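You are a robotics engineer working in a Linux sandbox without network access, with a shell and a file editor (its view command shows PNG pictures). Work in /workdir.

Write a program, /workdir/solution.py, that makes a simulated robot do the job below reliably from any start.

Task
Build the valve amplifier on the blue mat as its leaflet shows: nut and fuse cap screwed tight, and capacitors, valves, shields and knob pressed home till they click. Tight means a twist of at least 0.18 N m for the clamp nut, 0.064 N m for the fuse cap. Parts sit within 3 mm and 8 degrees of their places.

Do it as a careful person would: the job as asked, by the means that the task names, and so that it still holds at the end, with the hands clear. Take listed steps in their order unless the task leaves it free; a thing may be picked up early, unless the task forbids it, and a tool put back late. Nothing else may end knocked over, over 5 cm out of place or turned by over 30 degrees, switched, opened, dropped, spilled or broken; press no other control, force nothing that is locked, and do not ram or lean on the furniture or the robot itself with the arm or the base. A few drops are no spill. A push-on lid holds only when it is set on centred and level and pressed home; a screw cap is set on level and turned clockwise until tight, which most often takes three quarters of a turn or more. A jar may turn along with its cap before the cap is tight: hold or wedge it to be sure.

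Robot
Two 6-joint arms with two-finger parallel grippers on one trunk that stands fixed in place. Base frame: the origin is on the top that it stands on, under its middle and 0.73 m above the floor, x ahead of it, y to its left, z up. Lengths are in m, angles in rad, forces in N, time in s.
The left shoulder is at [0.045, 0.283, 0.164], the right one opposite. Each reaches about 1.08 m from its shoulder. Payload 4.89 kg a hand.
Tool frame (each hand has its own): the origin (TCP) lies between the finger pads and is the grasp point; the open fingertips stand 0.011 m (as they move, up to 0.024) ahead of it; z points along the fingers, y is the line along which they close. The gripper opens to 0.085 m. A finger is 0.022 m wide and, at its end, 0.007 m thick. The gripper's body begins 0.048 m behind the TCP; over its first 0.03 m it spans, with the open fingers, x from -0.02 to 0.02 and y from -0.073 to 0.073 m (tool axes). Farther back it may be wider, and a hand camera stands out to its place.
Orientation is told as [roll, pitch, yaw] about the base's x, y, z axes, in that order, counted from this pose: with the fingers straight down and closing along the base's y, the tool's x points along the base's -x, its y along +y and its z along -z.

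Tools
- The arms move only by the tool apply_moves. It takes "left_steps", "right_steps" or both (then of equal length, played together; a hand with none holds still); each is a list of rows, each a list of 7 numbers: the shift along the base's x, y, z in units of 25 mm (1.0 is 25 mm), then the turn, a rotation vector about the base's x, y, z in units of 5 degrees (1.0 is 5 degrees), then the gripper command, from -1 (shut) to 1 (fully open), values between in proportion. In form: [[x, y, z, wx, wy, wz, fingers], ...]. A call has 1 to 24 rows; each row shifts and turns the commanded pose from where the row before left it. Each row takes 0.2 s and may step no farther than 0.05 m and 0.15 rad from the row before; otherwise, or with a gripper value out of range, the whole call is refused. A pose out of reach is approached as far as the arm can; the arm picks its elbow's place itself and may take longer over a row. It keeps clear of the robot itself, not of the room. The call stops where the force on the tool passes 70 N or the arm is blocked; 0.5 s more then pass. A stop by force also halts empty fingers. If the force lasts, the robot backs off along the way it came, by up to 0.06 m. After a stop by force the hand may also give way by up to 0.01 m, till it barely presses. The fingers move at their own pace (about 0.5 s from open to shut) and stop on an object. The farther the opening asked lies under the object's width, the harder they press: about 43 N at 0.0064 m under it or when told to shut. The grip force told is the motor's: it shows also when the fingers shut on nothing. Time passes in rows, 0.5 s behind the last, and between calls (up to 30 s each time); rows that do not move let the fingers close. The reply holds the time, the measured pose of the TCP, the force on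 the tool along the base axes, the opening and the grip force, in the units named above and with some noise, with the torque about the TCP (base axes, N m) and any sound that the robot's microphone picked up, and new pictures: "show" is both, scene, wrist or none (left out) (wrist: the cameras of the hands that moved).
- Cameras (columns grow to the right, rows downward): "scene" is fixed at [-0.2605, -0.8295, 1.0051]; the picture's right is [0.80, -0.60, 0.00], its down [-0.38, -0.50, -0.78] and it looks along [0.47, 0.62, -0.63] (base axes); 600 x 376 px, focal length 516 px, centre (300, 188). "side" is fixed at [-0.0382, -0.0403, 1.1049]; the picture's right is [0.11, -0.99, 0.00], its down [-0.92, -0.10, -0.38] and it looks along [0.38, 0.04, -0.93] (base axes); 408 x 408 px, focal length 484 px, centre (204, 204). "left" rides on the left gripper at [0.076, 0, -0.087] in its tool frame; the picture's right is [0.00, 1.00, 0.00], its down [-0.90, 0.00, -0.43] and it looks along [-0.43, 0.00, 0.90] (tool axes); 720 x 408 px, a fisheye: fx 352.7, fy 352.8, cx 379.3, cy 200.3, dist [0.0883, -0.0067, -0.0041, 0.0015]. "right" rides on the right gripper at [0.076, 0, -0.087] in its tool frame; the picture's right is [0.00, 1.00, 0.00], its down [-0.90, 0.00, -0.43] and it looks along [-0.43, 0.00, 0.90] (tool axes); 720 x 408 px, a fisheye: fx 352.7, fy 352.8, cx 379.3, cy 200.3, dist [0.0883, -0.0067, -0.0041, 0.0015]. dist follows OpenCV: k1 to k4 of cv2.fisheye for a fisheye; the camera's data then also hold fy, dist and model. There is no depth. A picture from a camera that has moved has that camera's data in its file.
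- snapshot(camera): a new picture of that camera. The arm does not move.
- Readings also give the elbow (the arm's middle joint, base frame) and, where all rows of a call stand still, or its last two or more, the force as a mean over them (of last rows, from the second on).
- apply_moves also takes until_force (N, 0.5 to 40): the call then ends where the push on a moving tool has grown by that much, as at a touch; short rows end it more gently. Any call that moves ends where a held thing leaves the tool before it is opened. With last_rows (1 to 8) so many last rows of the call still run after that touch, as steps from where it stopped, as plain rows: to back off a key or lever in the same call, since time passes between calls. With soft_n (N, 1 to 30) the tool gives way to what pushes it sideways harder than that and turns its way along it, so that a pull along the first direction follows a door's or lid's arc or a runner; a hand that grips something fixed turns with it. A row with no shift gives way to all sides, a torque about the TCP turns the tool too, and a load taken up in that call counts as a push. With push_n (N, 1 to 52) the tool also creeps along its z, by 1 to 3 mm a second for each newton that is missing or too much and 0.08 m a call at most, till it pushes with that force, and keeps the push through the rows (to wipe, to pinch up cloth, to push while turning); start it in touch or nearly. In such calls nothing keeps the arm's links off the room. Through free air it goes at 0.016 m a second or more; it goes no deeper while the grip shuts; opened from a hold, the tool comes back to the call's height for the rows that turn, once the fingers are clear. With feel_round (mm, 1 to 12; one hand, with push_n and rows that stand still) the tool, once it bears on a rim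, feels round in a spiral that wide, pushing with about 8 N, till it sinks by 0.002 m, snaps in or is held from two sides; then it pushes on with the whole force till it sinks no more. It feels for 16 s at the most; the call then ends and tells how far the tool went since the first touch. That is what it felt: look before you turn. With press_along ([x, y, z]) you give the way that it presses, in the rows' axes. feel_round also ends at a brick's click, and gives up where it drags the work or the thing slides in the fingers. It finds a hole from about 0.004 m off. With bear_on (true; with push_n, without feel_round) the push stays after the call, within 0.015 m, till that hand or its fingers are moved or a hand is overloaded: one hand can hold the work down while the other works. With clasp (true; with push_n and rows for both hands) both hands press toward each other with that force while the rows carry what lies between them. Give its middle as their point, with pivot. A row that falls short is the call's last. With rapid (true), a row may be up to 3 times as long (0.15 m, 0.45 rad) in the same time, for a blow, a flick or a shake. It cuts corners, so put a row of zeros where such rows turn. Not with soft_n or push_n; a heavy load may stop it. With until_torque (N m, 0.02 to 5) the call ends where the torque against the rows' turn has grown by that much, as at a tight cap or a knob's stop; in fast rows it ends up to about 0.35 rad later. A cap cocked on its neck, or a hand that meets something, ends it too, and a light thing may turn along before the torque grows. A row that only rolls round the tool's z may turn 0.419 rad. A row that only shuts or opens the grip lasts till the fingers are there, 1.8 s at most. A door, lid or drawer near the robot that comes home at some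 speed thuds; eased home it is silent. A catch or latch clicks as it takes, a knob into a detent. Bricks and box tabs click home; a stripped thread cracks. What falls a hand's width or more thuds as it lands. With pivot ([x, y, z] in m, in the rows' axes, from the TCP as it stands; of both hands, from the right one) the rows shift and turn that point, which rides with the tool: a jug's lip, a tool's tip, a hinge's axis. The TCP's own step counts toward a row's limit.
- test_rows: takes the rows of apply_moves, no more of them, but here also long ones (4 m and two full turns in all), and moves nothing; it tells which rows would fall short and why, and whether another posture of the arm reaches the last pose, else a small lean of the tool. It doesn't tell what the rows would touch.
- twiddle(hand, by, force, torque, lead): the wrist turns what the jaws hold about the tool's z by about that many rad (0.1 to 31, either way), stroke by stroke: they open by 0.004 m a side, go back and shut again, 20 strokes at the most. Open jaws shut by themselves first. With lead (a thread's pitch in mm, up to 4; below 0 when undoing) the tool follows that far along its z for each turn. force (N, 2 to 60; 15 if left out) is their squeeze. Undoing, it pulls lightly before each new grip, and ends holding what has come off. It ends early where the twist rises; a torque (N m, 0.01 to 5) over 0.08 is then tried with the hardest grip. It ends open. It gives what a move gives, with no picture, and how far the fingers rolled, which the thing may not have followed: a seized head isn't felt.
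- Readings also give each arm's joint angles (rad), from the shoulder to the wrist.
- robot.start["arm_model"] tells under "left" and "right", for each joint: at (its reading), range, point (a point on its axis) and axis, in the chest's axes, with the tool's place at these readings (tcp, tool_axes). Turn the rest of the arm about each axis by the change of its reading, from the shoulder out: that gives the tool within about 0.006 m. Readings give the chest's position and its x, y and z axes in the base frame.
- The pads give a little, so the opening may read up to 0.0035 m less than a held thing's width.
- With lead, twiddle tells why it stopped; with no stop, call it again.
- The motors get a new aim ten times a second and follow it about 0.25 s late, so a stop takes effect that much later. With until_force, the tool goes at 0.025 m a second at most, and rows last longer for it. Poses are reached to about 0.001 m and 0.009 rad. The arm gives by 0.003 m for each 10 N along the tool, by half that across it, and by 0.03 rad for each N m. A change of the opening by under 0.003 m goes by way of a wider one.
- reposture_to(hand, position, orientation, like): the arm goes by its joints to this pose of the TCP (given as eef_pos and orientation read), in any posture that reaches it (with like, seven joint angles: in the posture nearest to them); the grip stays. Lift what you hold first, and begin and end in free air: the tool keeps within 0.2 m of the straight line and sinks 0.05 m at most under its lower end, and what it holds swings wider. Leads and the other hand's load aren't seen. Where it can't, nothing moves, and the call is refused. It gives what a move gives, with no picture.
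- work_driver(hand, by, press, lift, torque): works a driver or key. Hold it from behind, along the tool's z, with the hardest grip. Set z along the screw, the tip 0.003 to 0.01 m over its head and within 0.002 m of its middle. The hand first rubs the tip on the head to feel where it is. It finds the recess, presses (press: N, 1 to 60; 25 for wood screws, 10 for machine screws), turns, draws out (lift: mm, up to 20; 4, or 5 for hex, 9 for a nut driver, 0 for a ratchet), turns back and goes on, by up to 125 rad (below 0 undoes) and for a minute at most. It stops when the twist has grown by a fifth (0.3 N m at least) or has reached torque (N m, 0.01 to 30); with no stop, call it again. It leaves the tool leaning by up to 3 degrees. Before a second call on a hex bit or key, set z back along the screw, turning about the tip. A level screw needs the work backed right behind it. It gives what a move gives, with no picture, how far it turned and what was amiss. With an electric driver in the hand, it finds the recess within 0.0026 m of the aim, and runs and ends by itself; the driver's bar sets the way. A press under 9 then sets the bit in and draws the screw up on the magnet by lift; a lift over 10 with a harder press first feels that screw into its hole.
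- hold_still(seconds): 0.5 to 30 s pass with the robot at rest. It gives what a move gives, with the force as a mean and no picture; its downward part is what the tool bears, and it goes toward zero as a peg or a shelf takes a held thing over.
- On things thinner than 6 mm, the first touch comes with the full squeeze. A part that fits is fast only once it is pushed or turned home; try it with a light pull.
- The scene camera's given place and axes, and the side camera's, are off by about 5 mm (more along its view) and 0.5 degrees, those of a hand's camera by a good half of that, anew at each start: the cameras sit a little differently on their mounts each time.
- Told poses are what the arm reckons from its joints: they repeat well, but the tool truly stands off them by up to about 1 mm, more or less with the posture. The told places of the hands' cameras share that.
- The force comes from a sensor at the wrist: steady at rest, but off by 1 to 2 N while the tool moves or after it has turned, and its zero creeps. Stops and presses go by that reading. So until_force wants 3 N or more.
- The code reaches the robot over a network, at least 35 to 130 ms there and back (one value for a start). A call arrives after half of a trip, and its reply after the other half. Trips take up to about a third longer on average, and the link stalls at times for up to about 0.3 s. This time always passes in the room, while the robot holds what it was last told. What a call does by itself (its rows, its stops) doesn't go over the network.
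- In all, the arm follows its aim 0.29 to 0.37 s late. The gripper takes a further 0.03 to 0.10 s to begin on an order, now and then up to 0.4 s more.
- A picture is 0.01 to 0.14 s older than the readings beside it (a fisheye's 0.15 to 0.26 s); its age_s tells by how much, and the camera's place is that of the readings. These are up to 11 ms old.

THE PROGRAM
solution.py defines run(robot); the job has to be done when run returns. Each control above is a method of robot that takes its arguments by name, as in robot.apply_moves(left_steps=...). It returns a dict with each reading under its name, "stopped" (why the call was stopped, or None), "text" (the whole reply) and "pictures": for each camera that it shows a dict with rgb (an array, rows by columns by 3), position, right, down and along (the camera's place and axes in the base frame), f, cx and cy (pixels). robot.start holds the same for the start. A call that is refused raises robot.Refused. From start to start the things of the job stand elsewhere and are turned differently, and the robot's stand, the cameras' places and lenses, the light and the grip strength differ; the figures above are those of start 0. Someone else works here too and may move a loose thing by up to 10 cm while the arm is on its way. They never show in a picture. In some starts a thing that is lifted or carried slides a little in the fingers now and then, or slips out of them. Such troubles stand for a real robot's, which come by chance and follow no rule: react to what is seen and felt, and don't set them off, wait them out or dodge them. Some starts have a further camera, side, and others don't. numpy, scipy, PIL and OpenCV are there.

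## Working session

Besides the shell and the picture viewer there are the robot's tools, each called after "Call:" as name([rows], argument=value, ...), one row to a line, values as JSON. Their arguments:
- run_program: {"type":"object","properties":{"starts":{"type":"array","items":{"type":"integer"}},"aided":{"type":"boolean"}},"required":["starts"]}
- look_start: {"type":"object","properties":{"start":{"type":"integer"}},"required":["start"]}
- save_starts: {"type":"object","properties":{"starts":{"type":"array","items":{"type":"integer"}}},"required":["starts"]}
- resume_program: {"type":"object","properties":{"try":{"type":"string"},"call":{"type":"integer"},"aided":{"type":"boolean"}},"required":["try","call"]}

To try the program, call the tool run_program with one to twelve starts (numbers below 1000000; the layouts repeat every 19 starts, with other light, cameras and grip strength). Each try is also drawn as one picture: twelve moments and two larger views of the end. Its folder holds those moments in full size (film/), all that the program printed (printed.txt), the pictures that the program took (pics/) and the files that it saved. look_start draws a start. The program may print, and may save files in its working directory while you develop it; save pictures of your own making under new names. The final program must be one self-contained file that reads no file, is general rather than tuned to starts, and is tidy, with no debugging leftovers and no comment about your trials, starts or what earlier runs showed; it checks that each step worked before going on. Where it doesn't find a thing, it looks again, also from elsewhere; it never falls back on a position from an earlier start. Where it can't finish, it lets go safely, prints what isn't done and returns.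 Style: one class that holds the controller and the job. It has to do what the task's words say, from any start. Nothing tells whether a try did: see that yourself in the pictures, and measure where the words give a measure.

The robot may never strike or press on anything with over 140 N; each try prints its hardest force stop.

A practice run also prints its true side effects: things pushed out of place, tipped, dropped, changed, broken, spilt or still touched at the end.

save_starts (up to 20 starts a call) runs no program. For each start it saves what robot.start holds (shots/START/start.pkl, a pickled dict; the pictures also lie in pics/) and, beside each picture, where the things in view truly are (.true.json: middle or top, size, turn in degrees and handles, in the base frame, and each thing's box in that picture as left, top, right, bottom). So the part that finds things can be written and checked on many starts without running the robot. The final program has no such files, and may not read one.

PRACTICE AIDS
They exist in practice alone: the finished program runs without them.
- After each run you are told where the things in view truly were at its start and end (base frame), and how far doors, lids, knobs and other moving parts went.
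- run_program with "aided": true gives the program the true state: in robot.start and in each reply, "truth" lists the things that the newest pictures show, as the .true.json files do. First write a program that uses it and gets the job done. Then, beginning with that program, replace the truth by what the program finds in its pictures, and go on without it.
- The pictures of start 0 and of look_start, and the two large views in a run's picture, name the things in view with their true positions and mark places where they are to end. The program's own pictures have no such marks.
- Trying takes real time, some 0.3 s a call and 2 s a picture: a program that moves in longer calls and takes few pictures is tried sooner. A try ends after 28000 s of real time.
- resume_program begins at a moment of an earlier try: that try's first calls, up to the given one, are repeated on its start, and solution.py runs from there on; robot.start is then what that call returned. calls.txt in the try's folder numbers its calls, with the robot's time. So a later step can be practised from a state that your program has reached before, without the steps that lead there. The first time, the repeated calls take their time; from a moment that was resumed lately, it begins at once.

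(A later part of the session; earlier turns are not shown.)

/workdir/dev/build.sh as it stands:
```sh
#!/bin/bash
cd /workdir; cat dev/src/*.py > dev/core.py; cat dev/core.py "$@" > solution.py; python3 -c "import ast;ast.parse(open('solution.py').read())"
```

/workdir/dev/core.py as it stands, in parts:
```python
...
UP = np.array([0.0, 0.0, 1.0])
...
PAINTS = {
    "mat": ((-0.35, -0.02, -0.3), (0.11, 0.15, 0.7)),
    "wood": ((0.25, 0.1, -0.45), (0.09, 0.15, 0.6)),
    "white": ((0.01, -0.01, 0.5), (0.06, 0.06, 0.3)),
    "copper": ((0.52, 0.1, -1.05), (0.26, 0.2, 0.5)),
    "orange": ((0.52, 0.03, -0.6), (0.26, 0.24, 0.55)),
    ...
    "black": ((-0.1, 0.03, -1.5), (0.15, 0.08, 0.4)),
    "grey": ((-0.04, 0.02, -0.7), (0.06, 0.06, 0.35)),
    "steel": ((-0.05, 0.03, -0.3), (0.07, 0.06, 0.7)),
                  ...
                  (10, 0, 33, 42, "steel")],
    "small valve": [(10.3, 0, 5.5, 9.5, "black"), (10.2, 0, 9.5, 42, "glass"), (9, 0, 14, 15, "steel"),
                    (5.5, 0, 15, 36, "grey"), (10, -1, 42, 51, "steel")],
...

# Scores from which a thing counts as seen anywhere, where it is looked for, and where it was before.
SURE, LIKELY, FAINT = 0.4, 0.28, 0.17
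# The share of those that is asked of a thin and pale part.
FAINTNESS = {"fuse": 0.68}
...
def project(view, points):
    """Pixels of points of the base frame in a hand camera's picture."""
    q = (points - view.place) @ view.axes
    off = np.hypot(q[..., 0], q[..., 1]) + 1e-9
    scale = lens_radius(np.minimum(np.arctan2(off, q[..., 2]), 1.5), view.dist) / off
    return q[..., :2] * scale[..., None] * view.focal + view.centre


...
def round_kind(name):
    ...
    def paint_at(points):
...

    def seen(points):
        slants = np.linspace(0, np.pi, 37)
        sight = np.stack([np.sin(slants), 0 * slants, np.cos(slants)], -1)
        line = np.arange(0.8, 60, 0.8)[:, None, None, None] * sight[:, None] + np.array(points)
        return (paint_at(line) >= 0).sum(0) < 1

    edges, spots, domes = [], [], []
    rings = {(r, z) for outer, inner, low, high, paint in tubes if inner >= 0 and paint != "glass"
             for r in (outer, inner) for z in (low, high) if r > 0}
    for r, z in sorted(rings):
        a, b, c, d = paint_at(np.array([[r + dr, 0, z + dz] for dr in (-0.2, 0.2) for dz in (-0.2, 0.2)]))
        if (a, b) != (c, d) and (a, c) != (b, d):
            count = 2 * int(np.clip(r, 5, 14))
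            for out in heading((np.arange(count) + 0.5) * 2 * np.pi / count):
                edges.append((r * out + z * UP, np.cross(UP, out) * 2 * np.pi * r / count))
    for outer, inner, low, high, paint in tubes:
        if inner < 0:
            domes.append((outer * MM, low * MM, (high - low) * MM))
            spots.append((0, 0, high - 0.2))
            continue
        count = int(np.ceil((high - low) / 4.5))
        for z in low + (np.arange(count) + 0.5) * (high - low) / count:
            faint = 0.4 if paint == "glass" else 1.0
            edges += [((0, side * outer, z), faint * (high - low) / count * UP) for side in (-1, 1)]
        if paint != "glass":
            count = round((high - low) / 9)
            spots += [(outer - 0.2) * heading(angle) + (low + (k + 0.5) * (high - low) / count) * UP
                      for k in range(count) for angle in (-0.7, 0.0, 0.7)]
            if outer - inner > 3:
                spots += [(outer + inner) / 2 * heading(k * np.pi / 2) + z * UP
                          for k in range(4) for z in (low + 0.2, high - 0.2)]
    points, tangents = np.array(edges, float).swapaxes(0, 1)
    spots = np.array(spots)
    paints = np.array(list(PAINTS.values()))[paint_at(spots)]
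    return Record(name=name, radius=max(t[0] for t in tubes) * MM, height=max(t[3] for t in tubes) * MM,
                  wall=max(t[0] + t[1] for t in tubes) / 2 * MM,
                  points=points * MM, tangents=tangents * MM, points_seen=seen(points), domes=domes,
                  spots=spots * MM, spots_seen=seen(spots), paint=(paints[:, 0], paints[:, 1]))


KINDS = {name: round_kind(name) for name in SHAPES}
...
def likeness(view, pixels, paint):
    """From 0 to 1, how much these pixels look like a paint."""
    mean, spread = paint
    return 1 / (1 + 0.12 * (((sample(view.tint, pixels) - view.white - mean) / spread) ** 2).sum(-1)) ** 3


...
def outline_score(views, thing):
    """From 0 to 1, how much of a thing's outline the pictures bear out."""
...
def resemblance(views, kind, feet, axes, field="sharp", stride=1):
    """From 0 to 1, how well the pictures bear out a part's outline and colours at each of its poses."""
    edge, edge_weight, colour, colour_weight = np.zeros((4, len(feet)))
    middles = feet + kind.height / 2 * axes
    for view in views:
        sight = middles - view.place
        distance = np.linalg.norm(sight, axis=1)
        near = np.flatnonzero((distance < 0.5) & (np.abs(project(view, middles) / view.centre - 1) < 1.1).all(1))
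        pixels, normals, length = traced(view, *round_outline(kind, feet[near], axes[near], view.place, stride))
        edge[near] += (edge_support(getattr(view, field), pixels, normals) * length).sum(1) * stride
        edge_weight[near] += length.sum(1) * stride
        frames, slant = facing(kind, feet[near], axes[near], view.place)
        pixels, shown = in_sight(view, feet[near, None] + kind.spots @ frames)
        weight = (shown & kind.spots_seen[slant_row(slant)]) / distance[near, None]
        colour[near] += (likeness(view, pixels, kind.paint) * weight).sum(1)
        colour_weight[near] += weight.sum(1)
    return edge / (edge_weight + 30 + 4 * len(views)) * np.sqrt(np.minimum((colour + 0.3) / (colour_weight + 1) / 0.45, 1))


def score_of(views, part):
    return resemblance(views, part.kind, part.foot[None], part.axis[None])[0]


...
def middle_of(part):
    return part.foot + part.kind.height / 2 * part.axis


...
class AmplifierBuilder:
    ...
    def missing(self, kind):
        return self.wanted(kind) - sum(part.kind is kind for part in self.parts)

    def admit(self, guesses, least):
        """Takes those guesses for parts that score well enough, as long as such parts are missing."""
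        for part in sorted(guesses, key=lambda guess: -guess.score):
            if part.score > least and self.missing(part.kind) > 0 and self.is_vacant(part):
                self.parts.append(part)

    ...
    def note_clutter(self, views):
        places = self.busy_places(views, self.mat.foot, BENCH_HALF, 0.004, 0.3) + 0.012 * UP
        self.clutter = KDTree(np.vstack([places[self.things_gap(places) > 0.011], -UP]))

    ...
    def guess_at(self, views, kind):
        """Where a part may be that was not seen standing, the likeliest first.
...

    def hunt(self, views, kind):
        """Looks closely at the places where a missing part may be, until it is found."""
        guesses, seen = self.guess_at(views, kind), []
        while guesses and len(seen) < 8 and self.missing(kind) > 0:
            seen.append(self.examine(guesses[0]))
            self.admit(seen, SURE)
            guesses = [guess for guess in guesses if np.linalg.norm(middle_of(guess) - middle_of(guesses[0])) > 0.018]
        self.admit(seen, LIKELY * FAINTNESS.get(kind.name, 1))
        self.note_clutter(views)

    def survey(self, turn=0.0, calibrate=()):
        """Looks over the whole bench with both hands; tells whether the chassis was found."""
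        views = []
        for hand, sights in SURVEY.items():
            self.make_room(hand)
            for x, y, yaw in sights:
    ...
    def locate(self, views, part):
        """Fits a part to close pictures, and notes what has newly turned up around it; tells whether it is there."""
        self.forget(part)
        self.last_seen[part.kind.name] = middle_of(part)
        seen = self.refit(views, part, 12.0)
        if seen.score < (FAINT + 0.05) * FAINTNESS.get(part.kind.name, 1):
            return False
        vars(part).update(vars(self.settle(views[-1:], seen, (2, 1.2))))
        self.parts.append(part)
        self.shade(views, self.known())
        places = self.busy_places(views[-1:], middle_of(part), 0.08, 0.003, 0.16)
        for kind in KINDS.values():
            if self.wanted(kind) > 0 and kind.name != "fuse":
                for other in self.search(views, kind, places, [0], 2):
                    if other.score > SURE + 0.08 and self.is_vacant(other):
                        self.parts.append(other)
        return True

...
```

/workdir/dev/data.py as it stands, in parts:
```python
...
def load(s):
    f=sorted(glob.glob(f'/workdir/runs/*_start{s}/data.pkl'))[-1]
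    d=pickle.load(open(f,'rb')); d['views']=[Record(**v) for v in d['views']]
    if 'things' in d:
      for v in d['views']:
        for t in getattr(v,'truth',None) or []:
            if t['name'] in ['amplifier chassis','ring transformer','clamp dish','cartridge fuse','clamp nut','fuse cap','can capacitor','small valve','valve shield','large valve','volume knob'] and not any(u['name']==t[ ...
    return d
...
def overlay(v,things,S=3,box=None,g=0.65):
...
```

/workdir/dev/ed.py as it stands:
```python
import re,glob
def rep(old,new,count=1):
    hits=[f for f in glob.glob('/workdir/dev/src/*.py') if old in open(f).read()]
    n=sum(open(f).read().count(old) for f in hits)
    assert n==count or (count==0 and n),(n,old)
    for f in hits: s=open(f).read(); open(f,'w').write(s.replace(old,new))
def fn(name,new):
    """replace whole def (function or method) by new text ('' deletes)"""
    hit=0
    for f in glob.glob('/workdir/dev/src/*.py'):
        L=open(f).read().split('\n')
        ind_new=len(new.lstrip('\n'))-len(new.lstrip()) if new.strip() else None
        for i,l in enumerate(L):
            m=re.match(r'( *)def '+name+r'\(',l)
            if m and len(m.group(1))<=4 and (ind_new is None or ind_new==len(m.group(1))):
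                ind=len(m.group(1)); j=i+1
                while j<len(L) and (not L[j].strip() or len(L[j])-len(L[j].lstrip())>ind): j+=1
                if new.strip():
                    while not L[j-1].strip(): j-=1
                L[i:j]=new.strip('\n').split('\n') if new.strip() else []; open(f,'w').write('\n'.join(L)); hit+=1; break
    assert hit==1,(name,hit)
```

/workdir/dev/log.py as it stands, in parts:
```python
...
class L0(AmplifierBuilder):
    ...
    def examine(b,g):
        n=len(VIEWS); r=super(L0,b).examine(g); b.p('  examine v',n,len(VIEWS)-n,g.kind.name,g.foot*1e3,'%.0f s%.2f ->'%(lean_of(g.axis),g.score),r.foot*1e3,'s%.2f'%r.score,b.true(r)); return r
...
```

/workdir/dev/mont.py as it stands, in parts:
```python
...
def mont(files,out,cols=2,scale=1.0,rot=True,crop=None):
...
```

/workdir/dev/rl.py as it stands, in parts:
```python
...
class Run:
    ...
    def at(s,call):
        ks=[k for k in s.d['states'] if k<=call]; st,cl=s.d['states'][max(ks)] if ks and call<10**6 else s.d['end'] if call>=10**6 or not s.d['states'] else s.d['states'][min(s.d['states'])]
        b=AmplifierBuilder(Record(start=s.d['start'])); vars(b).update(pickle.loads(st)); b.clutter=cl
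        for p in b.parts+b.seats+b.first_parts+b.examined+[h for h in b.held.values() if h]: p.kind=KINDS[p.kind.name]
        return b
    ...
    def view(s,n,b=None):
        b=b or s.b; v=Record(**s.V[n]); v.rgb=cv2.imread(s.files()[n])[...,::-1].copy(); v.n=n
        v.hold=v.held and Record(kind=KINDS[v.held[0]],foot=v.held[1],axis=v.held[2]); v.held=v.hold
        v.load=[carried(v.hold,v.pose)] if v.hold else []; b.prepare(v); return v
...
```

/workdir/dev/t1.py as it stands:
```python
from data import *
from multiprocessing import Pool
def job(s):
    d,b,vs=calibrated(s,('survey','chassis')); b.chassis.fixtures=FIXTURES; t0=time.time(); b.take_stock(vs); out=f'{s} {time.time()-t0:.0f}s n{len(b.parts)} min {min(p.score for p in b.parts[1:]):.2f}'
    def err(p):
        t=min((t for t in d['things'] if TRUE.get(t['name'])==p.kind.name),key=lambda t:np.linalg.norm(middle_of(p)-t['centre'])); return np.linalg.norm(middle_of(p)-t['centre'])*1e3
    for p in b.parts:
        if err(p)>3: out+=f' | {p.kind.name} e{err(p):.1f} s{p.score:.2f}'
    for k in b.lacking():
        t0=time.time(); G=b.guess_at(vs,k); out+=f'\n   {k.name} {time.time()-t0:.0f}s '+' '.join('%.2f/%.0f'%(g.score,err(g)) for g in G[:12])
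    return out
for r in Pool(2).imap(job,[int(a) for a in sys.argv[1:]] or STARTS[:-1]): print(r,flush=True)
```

View /workdir/pics/a.png

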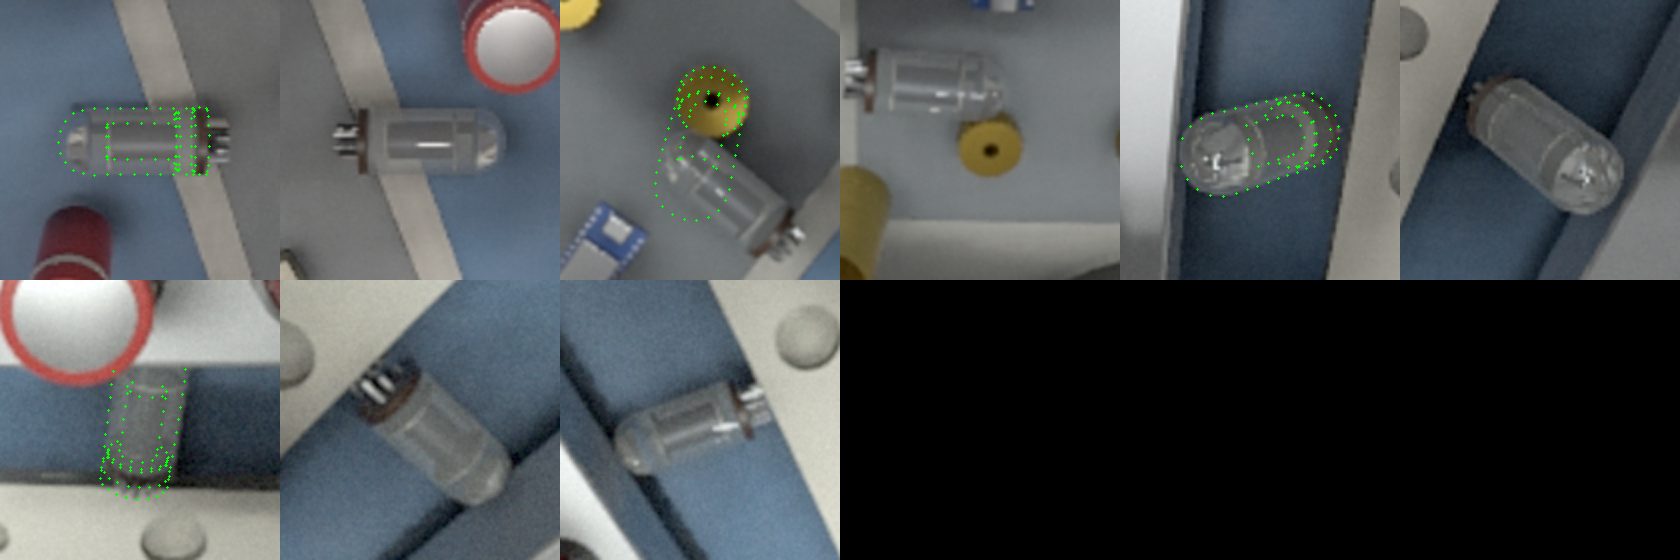

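```bash
cd /workdir/dev; export OMP_NUM_THREADS=1; cp -r src src.033; cp ex.pkl ex033.pkl; cat > p.py <<'EOF'
from ed import *
rep('''    "small valve": [(10.3, 0, 5.5, 9.5, "black"), (10.2, 0, 9.5, 42, "glass"), (9, 0, 14, 15, "steel"),''','''    "small valve": [(10.3, 0, 6, 9.3, "brown"), (10.2, 0, 9.3, 42, "glass"), (9, 0, 14, 15, "steel"),''')
rep('''    "grey": ((-0.04, 0.02, -0.7), (0.06, 0.06, 0.35)),''','''    "grey": ((-0.04, 0.02, -0.55), (0.06, 0.06, 0.4)),''')
rep('''    rings = {(r, z) for outer, inner, low, high, paint in tubes if inner >= 0 and paint != "glass"
             for r in (outer, inner) for z in (low, high) if r > 0}
    for r, z in sorted(rings):''','''    rings = {(r, z): 0.35 if high - low < 2 else 1.0 for outer, inner, low, high, paint in tubes
             if inner >= 0 and paint != "glass" for r in (outer, inner) for z in (low, high) if r > 0}
    for (r, z), weight in sorted(rings.items()):''')
rep('np.cross(UP, out) * 2 * np.pi * r / count))','np.cross(UP, out) * weight * 2 * np.pi * r / count))')
rep('''            faint = 0.4 if paint == "glass" else 1.0
            edges += [((0, side * outer, z), faint * (high - low) / count * UP) for side in (-1, 1)]
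        if paint != "glass":
            count = round((high - low) / 9)''','''            edges += [((0, side * outer, z), (high - low) / count * UP) for side in (-1, 1)]
        if paint != "glass":
            count = max(round((high - low) / 9), paint == "brown")''')
rep('''    paints = np.array(list(PAINTS.values()))[paint_at(spots)]
''','''    numbers = paint_at(spots)
    paints = np.array(list(PAINTS.values()))[numbers]
''')
rep('''paint=(paints[:, 0], paints[:, 1]))''','''paint=(paints[:, 0], paints[:, 1]),
                  by_paint=1.0 * (numbers[:, None] == np.unique(numbers)))''')
rep('''    edge, edge_weight, colour, colour_weight = np.zeros((4, len(feet)))
''','''    edge, edge_weight = np.zeros((2, len(feet)))
    colour, colour_weight = np.zeros((2, len(feet), kind.by_paint.shape[1]))
''')
rep('''        colour[near] += (likeness(view, pixels, kind.paint) * weight).sum(1)
        colour_weight[near] += weight.sum(1)
    return edge / (edge_weight + 30 + 4 * len(views)) * np.sqrt(np.minimum((colour + 0.3) / (colour_weight + 1) / 0.45, 1))''','''        colour[near] += (likeness(view, pixels, kind.paint) * weight) @ kind.by_paint
        colour_weight[near] += weight @ kind.by_paint
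    worst_paint = ((colour / 0.45 + 1) / (colour_weight + 1)).min(1, initial=1.0)
    return edge / (edge_weight + 30 + 4 * len(views)) * np.sqrt(worst_paint)''')
EOF
python3 p.py; cd ..; dev/build.sh dev/log.py; cd dev; python3 - <<'EOF'
from ex import *
for e in pickle.load(open('ex033.pkl','rb')):
    if e.true: print('%.2f'%e.score,end=' ')
print('\nfalse',sorted(round(float(e.score),2) for e in pickle.load(open('ex033.pkl','rb')) if not e.true)[::-1][:24])
EOF
time python3 ex.py
```

```text
0.46 0.34 0.47 0.41 0.49 0.52 0.47 0.64 0.38 0.55 0.45 0.45 0.51 0.50 0.48 0.36 0.41 0.38 0.04 0.51 0.41 0.27 0.21 
false [0.55, 0.38, 0.31, 0.29, 0.29, 0.28, 0.28, 0.28, 0.27, 0.27, 0.27, 0.26, 0.25, 0.25, 0.25, 0.24, 0.23, 0.23, 0.22, 0.21, 0.21, 0.21, 0.2, 0.2]
022_start64 small valve 90 0.46 0.51 1.5
022_start66 small valve 91 0.36 0.38 1.0
022_start67 small valve 40 0.48 0.53 1.6
022_start70 small valve 91 0.42 0.48 2.2
022_start72 large valve 91 0.49 0.52 0.8
022_start74 small valve 91 0.50 0.59 0.6
023_start77 small valve 0 0.47 0.56 1.7
023_start78 small valve 0 0.62 0.65 1.2
023_start80 large valve 91 0.38 0.46 0.9
023_start80 small valve 0 0.56 0.58 1.4
023_start84 small valve 90 0.46 0.53 1.5
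023_start84 small valve 89 0.45 0.56 0.9
023_start87 small valve 0 0.56 0.51 1.2
023_start91 large valve 91 0.50 0.52 1.5
024_start102 small valve 90 0.47 0.53 0.7
024_start104 small valve 91 0.33 0.36 1.0
024_start105 small valve 40 0.41 0.51 1.4
024_start105 small valve 91 0.38 0.44 1.1
024_start105 small valve 0 0.05 0.06 17.7
024_start110 large valve 91 0.51 0.53 1.6
024_start99 large valve 91 0.41 0.49 2.0
033_start127 small valve 90 0.27 0.31 1.6
033_start127 small valve 90 0.11 0.34 1.6
false [0.58, 0.46, 0.39, 0.22, 0.21, 0.21, 0.2, 0.2, 0.2, 0.2, 0.2, 0.18, 0.18, 0.18, 0.17, 0.17, 0.16, 0.15, 0.15, 0.15, 0.15, 0.15, 0.14, 0.14, 0.14, 0.14, 0.13, 0.13, 0.13, 0.13, 0.12, 0.12, 0.12, 0.12, 0.12, 0.11, 0.11, 0.11, 0.1, 0.1, 0.1, 0.1, 0.1, 0.1, 0.09, 0.09, 0.09, 0.09, 0.09, 0.08, 0.08, 0.08, 0.08, 0.08, 0.08, 0.08, 0.08, 0.07, 0.07, 0.06, 0.06, 0.06, 0.06, 0.06, 0.05, 0.04, 0.04, 0.04, 0.03, 0.03, 0.01, 0.01, 0.0, 0.0, -0.0, -0.0, 0.0, -0.01, -0.01, -0.01, -0.02, -0.02, -0.02, -0.03, -0.04]
real	1m27.108s
user	1m57.814s
sys	0m0.559s
```

```bash
cd /workdir/dev; export OMP_NUM_THREADS=1; cat > w1.py <<'EOF'
from ex import *
A=pickle.load(open('ex.pkl','rb'))
E=sorted([e for e in A if not e.true],key=lambda e:-e.score)[:6]
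print([(e.run,e.call,e.name,round(float(e.score),2),round(float(e.axis[2]),2)) for e in E])
ims=[]
for e in E+[e for e in A if e.true][-2:]:
    R=Run(e.run); b=R.at(e.call); p=Record(kind=KINDS[e.name],foot=e.foot,axis=e.axis)
    for n in (e.ns if e.true else e.ns[:1]):
        v=R.view(n,b); ims.append(overlay(v,[p],2,(project(v,middle_of(p)),65)))
        if e.true: print('%.2f %.2f'%(score_of([v],p),outline_score([v],p)))
mont(ims,'/workdir/pics/a.png',6,rot=False)
EOF
rm -f ../pics/a.png; python3 w1.py
```

```text
[('023_start91', 1325, 'small valve', 0.58, 1.0), ('022_start66', 116, 'small valve', 0.46, 0.0), ('024_start104', 137, 'small valve', 0.39, -0.0), ('022_start66', 93, 'small valve', 0.22, 0.0), ('033_start127', 957, 'small valve', 0.21, 0.0), ('033_start127', 233, 'small valve', 0.21, 1.0)]
0.33 0.33
0.22 0.22
0.34 0.34
0.17 0.17
0.41 0.41
0.35 0.36
```

View /workdir/pics/a.png

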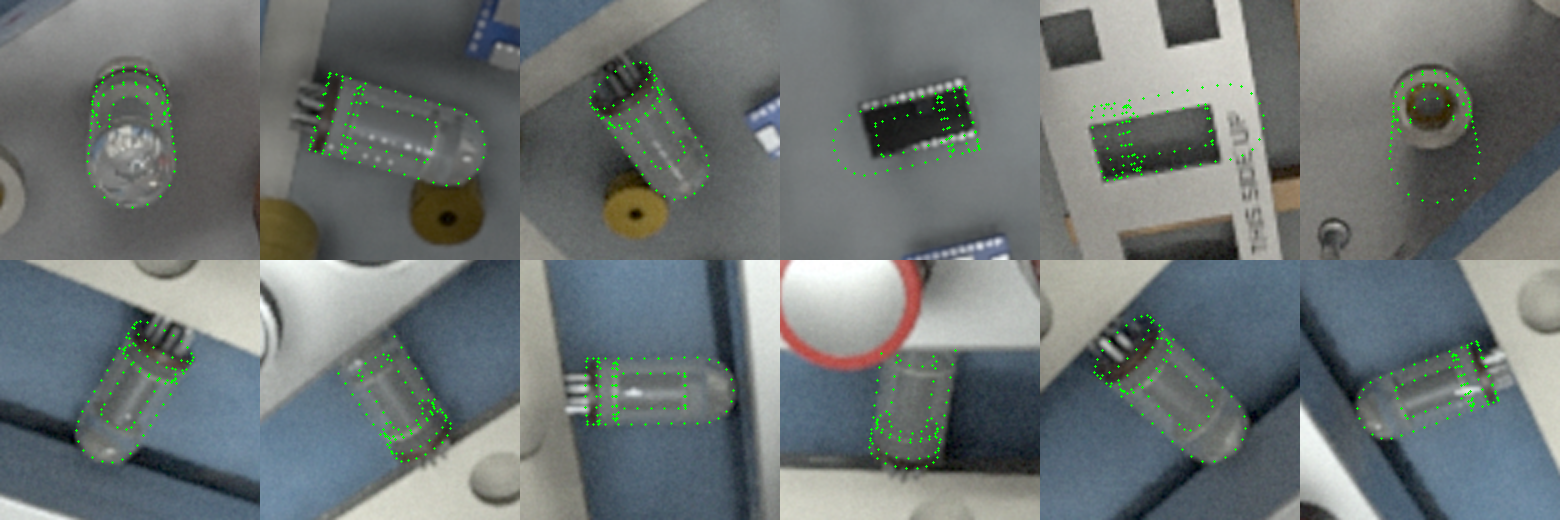

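```bash
cd /workdir/dev; cat src/60_job.py src/50_handle.py
```

```text
    # ------------------------------------------------------------------ fitting

    def to_go(self, hand, target):
        """How far the held part's foot is above its place."""
        return (carried(self.held[hand], self.pose(hand)).foot - target.foot) @ target.axis

    def feel_in(self, hand, target, push):
        """Feels round for the hole and presses the part in; tells whether it sank, and eases off if not."""
        sank = self.stay(hand, 2, push_n=push, feel_round=3, press_along=(-target.axis).tolist())
        if not sank:
            self.glide(hand, shifted(self.aimed[hand], push * ARM_GIVE * target.axis))
        return sank

    def push_down(self, hand, target, step, force):
        """Moves the held part straight toward its place until it bears with this force."""
        way = -(self.to_go(hand, target) + 0.008) * target.axis
        self.glide(hand, shifted(self.aimed[hand], way), step, until_force=force)

    def rest(self, hand, seat, target):
        """Lowers a part onto its place; tells whether it is down."""
        for _ in range(2):
            self.push_down(hand, target, 0.0012, 3)
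            if self.to_go(hand, target) < 0.003:
                break
            self.feel_in(hand, target, 7)
        return -0.005 < self.to_go(hand, target) < 0.007

    def click(self, hand, seat, target):
        """Presses a part home; tells whether it clicked.

        A shield that is down is not felt round with, since that would work its valve loose.
        """
        if "snap" not in self.heard:
            self.push_down(hand, target, 0.0007, 8 + 2 * min(seat.misfits, 3))
        if "snap" not in self.heard and (seat.kind.name != "shield" or self.to_go(hand, target) > 0.003):
            self.feel_in(hand, target, 14 + 2 * min(seat.misfits, 3))
        if "snap" not in self.heard and self.to_go(hand, target) < 0.003:
            self.silent_seats.add(seat.fixture)
        return self.heard.rfind("snap") > self.heard.rfind("pop")

    def free_roll(self, hand, pose):
        """How far the open hand can roll from a pose, anticlockwise and clockwise."""
        spheres, roll, limits = hand_spheres(self.asked[hand]), self.posture(hand, pose[None]).roll[0], []
        for way in (1, -1):
            angles = way * np.arange(0, max(STROKE_ROLL - way * roll, 0.01), 0.1)
            poses = rolled(pose, angles)
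            clear = (self.body_clearance(hand, poses, spheres) > 0.006) & (self.hand_clearance(poses, spheres) > 0.001)
            limits.append(angles[np.cumprod(clear[1:]).sum()])
        return limits

    def screw(self, hand, seat, target):
        """Sets a part on its thread and screws it down; tells whether it is tight."""
        if not self.feel_in(hand, target, 6) or self.to_go(hand, target) > seat.rim - 0.0012:
            return False
        home = carried(self.held[hand], self.pose(hand)).foot - self.to_go(hand, target) * target.axis
        self.held[hand] = side_hold(seat.kind)
        square = pose_holding(self.held[hand], Record(foot=home, axis=target.axis), tool_axes(self.pose(hand))[:, 1])
        for to_go in (THREADS[seat.kind.name].length, 0.0):
            self.set_opening(hand, 2 * seat.kind.radius + 0.01)
            if self.run_down(hand, square, to_go, THREADS[seat.kind.name].twists):
                return True
            self.set_opening(hand, 0.0)
            if not self.glide(hand, shifted(self.aimed[hand], 0.012 * target.axis), 0.001, until_force=4):
                return False
        self.set_opening(hand, 2 * seat.kind.radius + 0.01)
        self.held[hand] = None
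        return False

    def run_down(self, hand, square, to_go, twists):
        """Turns a part down its thread, stroke by stroke, to the pose square; tells whether it came tight."""
        up = -tool_axes(square)[:, 2]
        back, forth = self.free_roll(hand, shifted(square, 0.002 * up))
        stops = 0
        while to_go > -0.004 and back - forth > 0.15:
            self.wind_back(hand, shifted(square, max(to_go, 0.0) * up), back)
            twist = float(np.interp(to_go, (-0.0025, -0.001), twists))
            stopped = self.note(self.robot.twiddle(hand=hand, by=back - forth, torque=twist, lead=THREAD_PITCH / MM))
            self.aimed[hand] = self.pose(hand)
            to_go -= max(self.reading["fingers rolled"], 0.1) / (2 * np.pi) * THREAD_PITCH
            stops = stops + 1 if "twist" in str(stopped) else 0
            if stops > 1 and self.reading["fingers rolled"] < 0.5 and to_go < 0.0025:
                return True
            if stops > 4:
                break
        return False

    def wind_back(self, hand, pose, angle):
        """Rolls the open hand to where it stands this far anticlockwise of a pose."""
        now = np.diff(self.posture(hand, np.array([pose, self.aimed[hand]])).roll)[0]
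        poses = rolled(pose, np.linspace(now, angle, int(abs(angle - now) / 0.14) + 2))
        self.follow(hand, np.vstack([self.aimed[hand], poses]))

    def mark(self, seat, done):
        seat.done = done
        self.chassis.fixtures = FIXTURES + [other.fixture for other in self.seats if other.done]

    def install(self, hand, seat):
        """Fits the held part to a seat and lets go; where that fails, lifts it off again."""
        plan = self.plan_fitting(hand, self.held[hand], seat)
        if plan is None or not self.approach(plan) or not self.still_holds(hand):
            return
        view = self.snap(hand)
        if not self.check_chassis(view):
            self.survey()
            return
        target = self.place_of(seat)
        pose = pose_holding(self.held[hand], target, plan.across)
        self.heard = ""
        self.glide(hand, shifted(pose, (self.stack_top(seat) + 0.022) * target.axis), 0.01)
        self.glide(hand, shifted(pose, (seat.rim + 0.003) * target.axis), 0.002, until_force=3)
        fitted = self.still_holds(hand) and getattr(self, seat.fastening)(hand, seat, target)
        if fitted and self.still_holds(hand):
            self.let_go(plan)
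            self.mark(seat, True)
        else:
            seat.misfits += 1
            self.withdraw(plan)

    def press_on(self, seat):
        """Presses on a fitted part with the fingertips; notes it as not done if it isn't there."""
        part, opening = self.place_of(seat), 0.023 * (seat.kind.name == "shield")
        hold = Record(kind=seat.kind, foot=(fingertip(opening) + seat.kind.height + 0.006) * UP, axis=-UP)
        plans = list(filter(None, (self.plan(hand, hold, part, opening - width_of(hold), rise=0.03) for hand in HANDS)))
        for plan in sorted(plans, key=lambda plan: plan.risk + 0.3 * (self.parked[plan.hand] is not None)):
            self.asked[plan.hand] = opening
            if self.approach(plan):
                self.glide(plan.hand, plan.pose, 0.004, until_force=4)
                felt = self.glide(plan.hand, shifted(plan.pose, -0.016 * part.axis), 0.0008, until_force=12)
                self.mark(seat, bool(felt))
                self.withdraw(plan)
                self.set_opening(plan.hand, FULL_OPENING)
                return

    def mend_pops(self):
        """Where a part was heard to come loose, presses on the parts around until one clicks."""
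        for _ in range(3):
            if not self.pops:
                return
            place, self.heard = self.pops.pop(), ""
            near = [(np.linalg.norm((self.place_of(seat).foot - place)[:2]), seat)
                    for seat in self.seats if seat.done and seat.fastening == "click"]
            for distance, seat in sorted(near, key=lambda pair: pair[0]):
                if distance < 0.1 and "snap" not in self.heard:
                    self.press_on(seat)

    # ------------------------------------------------------------------ the job

    def next_seat(self, kind):
        return min(self.open_seats(kind), key=lambda seat: seat.misfits)

    def work_on(self, kind, attempt):
        """One attempt to fit a part of this kind.

        A shield clicks on only one of the sockets, and on neither if it is upside down, which does not show.
        """
        if self.missing(kind) > 0 or attempt % 3 == 2:
            self.survey(0.6 * ((attempt + 1) % 3 - 1))
        parts = [part for part in self.parts if part.kind is kind]
        hand = self.fetch(parts[attempt % len(parts)], self.next_seat(kind)) if parts else None
        if hand is None:
            return
        self.silent_seats = set()
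        for _ in range(3):
            if self.still_holds(hand):
                self.install(hand, self.next_seat(kind))
            if self.held[hand] and kind.name == "shield" and len(self.silent_seats) == len(self.open_seats(kind)):
                self.held[hand] = upended(self.held[hand])
                break
        self.set_down(hand)
        if not self.still_holds(hand):
            self.mend_pops()

    def hemmed_in(self, part):
        """Whether a part will be much harder to take at its own step than it is while the chassis is bare."""
        if box_gap(middle_of(part), *slab(self.chassis, CHASSIS_HALF, PLATE_TOP)) > 0.07 or part.kind.name == "fuse":
            return False
        earlier = list(itertools.takewhile(lambda seat: seat.kind is not part.kind, self.seats))
        later = copy.copy(self)
        later.chassis = Record(**dict(vars(self.chassis), fixtures=FIXTURES + [seat.fixture for seat in earlier]))
        later.parts = [other for other in self.parts if all(other.kind is not seat.kind for seat in earlier)]
        now, then = self.plan_grasp(part), later.plan_grasp(part)
        return then is None or (now is not None and now.trouble + 0.5 < then.trouble)

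    def clear_chassis(self):
        """Moves those parts away from the chassis that the work on it would hem in."""
        for part in 2 * list(self.parts):
            if self.is_known(part) and not any(self.held.values()) and self.hemmed_in(part):
                self.move_aside(part)

    def build(self):
        """Works through the leaflet, always at the first step that is not done."""
        self.clear_chassis()
        attempts = dict.fromkeys(KINDS, 0)
        while not all(seat.done for seat in self.seats) and not any(self.held.values()):
            kind = next(seat.kind for seat in self.seats if not seat.done)
            if attempts[kind.name] > 6:
                return
            wanted = self.wanted(kind)
            self.work_on(kind, attempts[kind.name])
            attempts[kind.name] += self.wanted(kind) >= wanted

    def run(self):
        try:
            if self.find_bench():
                self.build()
            else:
                print("The mat with the chassis was not found.")
        except self.robot.Refused as refusal:
            print("The robot refused a call:", refusal)
        for hand in HANDS:
            self.set_down(hand)
        for hand in 2 * HANDS:
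            self.make_room(hand)
        undone = [seat.kind.name for seat in self.seats if not seat.done]
        print("Not fitted: " + ", ".join(undone) if undone else "The amplifier is built.")


def run(robot):
    AmplifierBuilder(robot).run()
    # ------------------------------------------------------------------ taking and setting down

    def plan(self, hand, hold, target, margin, but=None, rise=0.0, worst=9.0):
        """The least risky way for a hand to have a part at a target's pose, with the fingers this much wider.

        It comes from a hover pose above all loose things, by way of a standoff back along the tool.
        Gives None if no way is less risky than the worst.
        """
        across = all_round(target.axis, 36)
        poses = pose_holding(hold, target, across[np.abs(across[:, 2]) < 0.55])
        opening = min(width_of(hold) + margin, FULL_OPENING)
        spheres, load = hand_spheres(opening), part_spheres(hold)
        over_ground = lowest(poses, hand_spheres(width_of(hold))) - part_spheres(target)[:, 2].min()
        poses = poses[(tool_axes(poses)[:, 2, 2] < -0.3) & (over_ground > 0.0005) & self.posture(hand, poses).allowed
                      & ((self.room_gap(placed(poses, spheres)) - spheres[:, 3]).min(1) > 0.006)
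                      & (self.hand_clearance(poses, spheres, but) > max(0.0012, 0.004 / worst))]
        if not len(poses):
            return None
        back = max(fingertip(opening) - load[:, 2].min() + 0.04, rise)
        standoffs = poses - np.pad(back * tool_axes(poses)[:, :, 2], ((0, 0), (0, 3)))
        hovers = standoffs.copy()
        hovers[:, 2] += np.maximum(LOOSE_TOP + 0.015 - lowest(standoffs, np.concatenate([spheres, load])), 0)
        ways = np.concatenate([np.linspace(poses, standoffs, 6), np.linspace(hovers, standoffs, 3, False)])
        room = self.hand_clearance(ways.reshape(-1, 6), spheres, but).reshape(len(ways), -1).min(0)
        clutter = (self.clutter.query(placed(poses, spheres), distance_upper_bound=0.06)[0] - spheres[:, 3]).min(1)
        posture = self.posture(hand, hovers)
        risks = (np.where(room > 0.0012, 0.004 / np.clip(room, 0.001, 0.016), 99)
                 + 0.6 * np.clip(1 - clutter / 0.015, 0, 1) + 1.5 * np.abs(tool_axes(poses)[:, 2, 1])
                 + 0.02 * posture.roll ** 2 + np.maximum(0.8 - posture.bend, 0))
        for failed in self.failures:
            unlike = (wrap(poses - failed.pose) / [0.03, 0.03, 0.03, 0.4, 0.4, 0.6]) ** 2
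            risks += (1.0 if failed.hand == hand else 0.3) * np.exp(-unlike.sum(1))
        best = None
        for k, swing in sorted(itertools.product(range(len(poses)), SWINGS), key=lambda o: risks[o[0]] + 0.2 * o[1]):
            if risks[k] + 0.2 * swing + 0.11 > worst:
                break
            gap = self.body_clearance(hand, ways[::2, k], spheres, self.park_pose(OTHER[hand], swing)).min()
            risk = risks[k] + 0.2 * swing + (0.008 / np.clip(gap, 0.001, 0.025)) ** 2
            if gap > 0.006 and risk < worst:
                worst = risk
                best = Record(hand=hand, hold=hold, pose=poses[k], standoff=standoffs[k], hover=hovers[k],
                              across=tool_axes(poses[k]) @ cross_axis(hold), opening=opening, swing=swing, risk=risk)
        return best

    def stack_top(self, seat):
        """How far the things on a seat's axis reach above the foot of its part."""
        stack = [mounted(self.chassis, other) for other in self.chassis.fixtures if other[1:3] == seat.fixture[1:3]]
        return max(other.foot[2] + other.kind.height for other in stack) - self.place_of(seat).foot[2]

    def plan_fitting(self, hand, hold, seat):
        return self.plan(hand, hold, self.place_of(seat), 0.01, rise=self.stack_top(seat) + 0.03)

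    def plan_grasp(self, part, seat=None, worst=12.0):
        """The best hand, hold and way to take a part; None if there is none.

        The plan is direct if the part can go from that hold straight to the seat.
        """
        straight, options, onward = side_hold(part.kind), [], []
        for hand in HANDS:
            fitting = seat and self.plan_fitting(hand, straight, seat)
            if fitting:
                onward.append(fitting.risk)
                options += [(fitting.risk, straight, hand)] if part.axis[2] > np.cos(0.045) else []
        detour = 0.8 + min(onward, default=0.0)
        options += [(detour + cost, hold, hand) for cost, hold in detour_holds(part) for hand in HANDS]
        best, least = None, worst + detour
        for (cost, hold, hand), (margin, tightness) in itertools.product(options, ((0.014, 0.0), (0.006, 0.5))):
            cost += tightness + 0.1 * (self.parked[hand] is not None)
            plan = self.plan(hand, hold, part, margin, part, worst=least - cost) if cost + 0.35 < least else None
            if plan:
                best, least = plan, plan.risk + cost
                best.direct, best.trouble = hold is straight, least - detour
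        return best

    def approach(self, plan):
        """Brings a hand to a plan's standoff; tells whether it got there."""
        if self.make_room(plan.hand, plan.swing) and self.travel(plan.hand, plan.hover):
            if not self.glide(plan.hand, plan.standoff, 0.005, until_force=5):
                return True
            self.glide(plan.hand, plan.hover)
        self.failures.append(plan)
        return False

    def withdraw(self, plan):
        """Draws a hand back along the tool, and lifts it above the loose things."""
        self.glide(plan.hand, shifted(self.aimed[plan.hand], (plan.standoff - plan.pose)[:3]), 0.012)
        self.glide(plan.hand, shifted(self.aimed[plan.hand], (plan.hover - plan.standoff)[:3]))

    def still_holds(self, hand):
        """Whether a hand has its part; forgets a part that is gone."""
        if not self.grips(hand):
            self.held[hand] = None
        return self.held[hand] is not None

    def pick_up(self, part, plan):
        """Looks closely at a part and lifts it; tells whether it did."""
        if not self.make_room(plan.hand, plan.swing):
            self.failures.append(plan)
            return False
        hand, roll, axis = plan.hand, self.posture(plan.hand, plan.pose[None]).roll[0], part.axis
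        views = self.look_at(hand, middle_of(part), plan.pose[5] + np.copysign(1.6, roll), 0.2)
        self.asked[hand] = plan.opening
        if not self.approach(plan):
            return False
        there = self.locate(views + [self.snap(hand)], part)
        self.fuse_in_rack &= there or part.kind.name != "fuse"
        pose, back = pose_holding(plan.hold, part, plan.across), (plan.standoff - plan.pose)[:3]
        room = self.hand_clearance(np.linspace(pose, shifted(pose, back), 6), hand_spheres(plan.opening), part).min()
        if not there or part.axis @ axis < (0.999 if plan.direct else 0.98) or room < 0.0005:
            self.glide(hand, plan.hover)
            return False
        self.glide(hand, shifted(pose, back + 0.025 * tool_axes(pose)[:, 2]), 0.012)
        if not self.glide(hand, pose, 0.004, until_force=4) or np.linalg.norm((self.pose(hand) - pose)[:3]) < 0.002:
            self.grip(hand, part, plan)
        self.withdraw(plan)
        if not self.still_holds(hand):
            self.failures.append(plan)
        return self.still_holds(hand)

    def grip(self, hand, part, plan):
        """Shuts the fingers on a part, and opens them again if what they meet has not its width."""
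        self.set_opening(hand, 0.0)
        self.fuse_in_rack &= part.kind.name != "fuse"
        self.forget(part)
        if abs(self.opening(hand) - width_of(plan.hold)) < 0.0035:
            self.held[hand] = gripped(part, self.pose(hand))
        else:
            self.set_opening(hand, max(plan.opening, self.opening(hand) + 0.006))

    def free_poses(self, kind, axes, near):
        """Poses with one of these axes in which a part would rest level, free and in easy reach; the best first."""
        places = self.on_ground(level_grid((0.15, -0.33), (0.5, 0.46), 0.02, 0.0)).reshape(-1, 3)
        options = []
        for axis in axes:
            part = Record(kind=kind, foot=resting_foot(kind, np.zeros(3), axis), axis=axis)
            spread = part_spheres(part)[:, :3] * [1, 1, 0]
            under = self.on_ground(places[:, None] + spread + 0.008 * unit(spread))
            room = np.minimum.reduce([self.things_gap(under + 0.01 * UP), self.room_gap(under),
                                      self.clutter.query(under)[0] + 0.015,
                                      (under - self.mat.foot) @ self.mat.axes[:, 1] + MAT_HALF[1] + 0.01]
                                     + [level_distance(under, self.arm_base(hand)) - 0.2 for hand in HANDS]).min(1)
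            merit = 6 * np.minimum(room, 0.05) - level_distance(places, near)
            usable = (np.ptp(under[..., 2], axis=1) == 0) & (places[:, 2] < 0.005) & (room > 0.008)
            options += [(value, moved(part, place)) for value, place in zip(merit[usable], places[usable])]
        return [part for _, part in sorted(options, key=lambda option: -option[0])]

    def plan_rest(self, hand):
        """A way to stand the held part up on a free place, or else to lay it where it can be taken better."""
        hold, near = self.held[hand], self.pose(hand)[:3]
        standing = self.free_poses(hold.kind, [UP], near)[:120:3]
        lying = self.free_poses(hold.kind, leaning([90], 8), near)[:300:3]
        for parts, worst, regrasp in ((standing, 0.9, None), (standing, 2.5, None), (lying, 0.9, 1.8),
                                      (lying, 2.5, 2.7), (lying, 4.0, None)):
            for part in parts:
                plan = self.plan(hand, hold, part, 0.014, worst=worst)
                if plan and (regrasp is None or self.plan_grasp(part, worst=regrasp)):
                    return plan, part
        return None, None

    def set_down(self, hand):
        """Sets the held part down on a free place; gives the part as it rests there, if that is known."""
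        for _ in range(4):
            plan, part = self.plan_rest(hand) if self.still_holds(hand) else (None, None)
            if plan is None:
                break
            if not self.approach(plan):
                continue
            if not self.glide(hand, shifted(plan.pose, 0.008 * UP), 0.004, until_force=4):
                self.glide(hand, shifted(plan.pose, -0.008 * UP), 0.001, until_force=3)
            if self.still_holds(hand) and np.linalg.norm((self.pose(hand) - plan.pose)[:3]) < 0.016:
                self.parts.append(part)
                self.let_go(plan)
                return part
            self.failures += [plan] * 3
            self.withdraw(plan)
        if self.still_holds(hand):
            self.lower_and_open(hand)
        return None

    def lower_and_open(self, hand):
        """Lowers a part over a free place, whichever way it is held, and lets go when it touches."""
        for part in self.free_poses(self.held[hand].kind, [UP], self.pose(hand)[:3])[:30:3]:
            above = np.append(part.foot + 0.17 * UP, self.aimed[hand][3:])
            if self.make_room(hand) and self.travel(hand, above):
                self.glide(hand, shifted(above, -0.16 * UP), 0.003, until_force=3)
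                self.held[hand] = None
                self.set_opening(hand, self.opening(hand) + 0.014)
                self.glide(hand, above, 0.012)
                return

    def let_go(self, plan):
        self.held[plan.hand] = None
        self.set_opening(plan.hand, plan.opening)
        self.withdraw(plan)

    def move_aside(self, part):
        """Moves a part to a free place; tells whether it did."""
        plan = self.plan_grasp(part)
        return plan is not None and self.pick_up(part, plan) and self.set_down(plan.hand) is not None

    def clear_around(self, part):
        """If it is its neighbours that keep a part from being taken, moves one away; tells whether it did."""
        gaps = [(part_gap(part_spheres(other)[:, :3], part).min(), other) for other in self.parts if other is not part]
        cleared = copy.copy(self)
        cleared.parts = [other for gap, other in gaps if gap > 0.05]
        return cleared.plan_grasp(part) is not None and any(
            gap <= 0.05 and self.move_aside(other) for gap, other in sorted(gaps, key=lambda pair: pair[0]))

    def fetch(self, part, seat):
        """Takes a part, by way of the bench until it can go to its seat; gives the hand that has it, or None."""
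        for _ in range(8):
            if not self.is_known(part) or any(self.held.values()):
                break
            plan = self.plan_grasp(part, seat)
            if plan is None:
                if not self.clear_around(part):
                    break
            elif self.pick_up(part, plan):
                if plan.direct:
                    return plan.hand
                part = self.set_down(plan.hand)
        return None
```

```bash
cd /workdir/dev; export OMP_NUM_THREADS=1; cat > p.py <<'EOF'
from ed import *
fn('hunt','''
    def hunt(self, views, kind):
        """Looks closely at the places where a missing part may be, until it is found.

        The more places have been looked at in vain, the fainter a likeness will do.
        """
        least = np.interp(sum(other.kind is kind for other in self.examined), (0, 12), (LIKELY, DIM))
        guesses, seen = self.guess_at(views, kind), []
        while guesses and len(seen) < 8 and self.missing(kind) > 0:
            seen.append(self.examine(guesses[0]))
            self.admit(seen, SURE)
            guesses = [guess for guess in guesses if np.linalg.norm(middle_of(guess) - middle_of(guesses[0])) > 0.018]
        self.admit(seen, least * FAINTNESS.get(kind.name, 1))
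        self.note_clutter(views)
''')
rep('(FAINT + 0.05) * FAINTNESS','DIM * FAINTNESS')
rep('''# Scores from which a thing counts as seen anywhere, where it is looked for, and where it was before.
SURE, LIKELY, FAINT = 0.4, 0.28, 0.17''','''# Scores from which a thing counts as seen: anywhere, where it is looked for, close by and from afar where it was.
SURE, LIKELY, DIM, FAINT = 0.4, 0.28, 0.22, 0.17''')
EOF
python3 p.py; cd ..; dev/build.sh dev/log.py; cd dev; time python3 t1.py; cat u5.py
```

```text
20 25s n14 min 0.45
21 22s n14 min 0.44
22 23s n14 min 0.41 | dish e3.9 s0.41
23 19s n12 min 0.45
   fuse cap 32s 0.55/1 0.53/1 0.31/6 0.30/6 0.30/6 0.27/6 0.26/2 0.26/8 0.22/236 0.22/6 0.22/237 0.21/2
   large valve 59s 0.23/4 0.13/5 0.13/202 0.12/21 0.11/27 0.21/298 0.21/299 0.10/26 0.18/318 0.17/318 0.15/350 0.14/312
24 28s n14 min 0.43
26 32s n13 min 0.45
   small valve 48s 0.29/1 0.20/688 0.27/128 0.15/385 0.14/224 0.14/4 0.14/686 0.23/130 0.13/388 0.13/221 0.10/679 0.18/139
27 29s n14 min 0.47
28 27s n13 min 0.46
   small valve 40s 0.35/2 0.19/37 0.17/35 0.16/38 0.23/75 0.13/30 0.23/88 0.12/307 0.12/101 0.21/85 0.11/317 0.20/86
29 27s n13 min 0.47
   small valve 43s 0.31/3 0.16/256 0.15/4 0.25/349 0.14/58 0.14/167 0.22/334 0.12/12 0.12/351 0.21/350 0.19/346 0.19/336
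31 24s n14 min 0.44
32 23s n13 min 0.47
   small valve 36s 0.27/2 0.19/307 0.25/181 0.14/299 0.24/167 0.13/16 0.11/234 0.21/179 0.19/185 0.18/167 0.18/177 0.18/174
34 24s n13 min 0.42 | dish e3.1 s0.57
   large valve 49s 0.45/1 0.42/2 0.29/7 0.23/13 0.21/2 0.19/25 0.19/18 0.18/35 0.17/91 0.14/92 0.12/27 0.12/27
36 25s n12 min 0.49
   small valve 44s 0.52/1 0.39/1 0.37/1 0.24/17 0.23/23 0.21/35 0.20/3 0.19/1 0.19/33 0.18/8 0.17/38 0.17/4
37 27s n14 min 0.46
from rl import *
def one(s):
    R=Run(s); b=R.at(0); b.parts=[]; R.first(b)
    for n,v in enumerate(R.V):
        if v['tag'].endswith('pick_up'):
            T=[t for t in v['truth'] if t['name']=='cartridge fuse']
            if T and np.linalg.norm((v['pose'][:3]-T[0]['centre'])[:2])<0.01:
                vs=[R.view(m,b) for m in (n-1,n)]; p=b.racked_fuse(); P=np.array(T[0]['centre']); e0=middle_of(p)-P
                r=b.refit(vs,p,12.); r2=b.settle(vs[-1:],r,(2,1.2))
                return s[9:],'%.2f'%r.score,(middle_of(r2)-P)*1e3,'%.0f'%np.degrees(np.arccos(r2.axis[2]))
from multiprocessing import Pool
for o in Pool(2).imap(one,[os.path.basename(d) for d in sorted(glob.glob('/workdir/runs/02[023]*')) if os.path.exists(d+'/log.pkl')]):
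    if o: print(*o)
real	6m13.768s
user	11m36.145s
sys	0m2.332s
```

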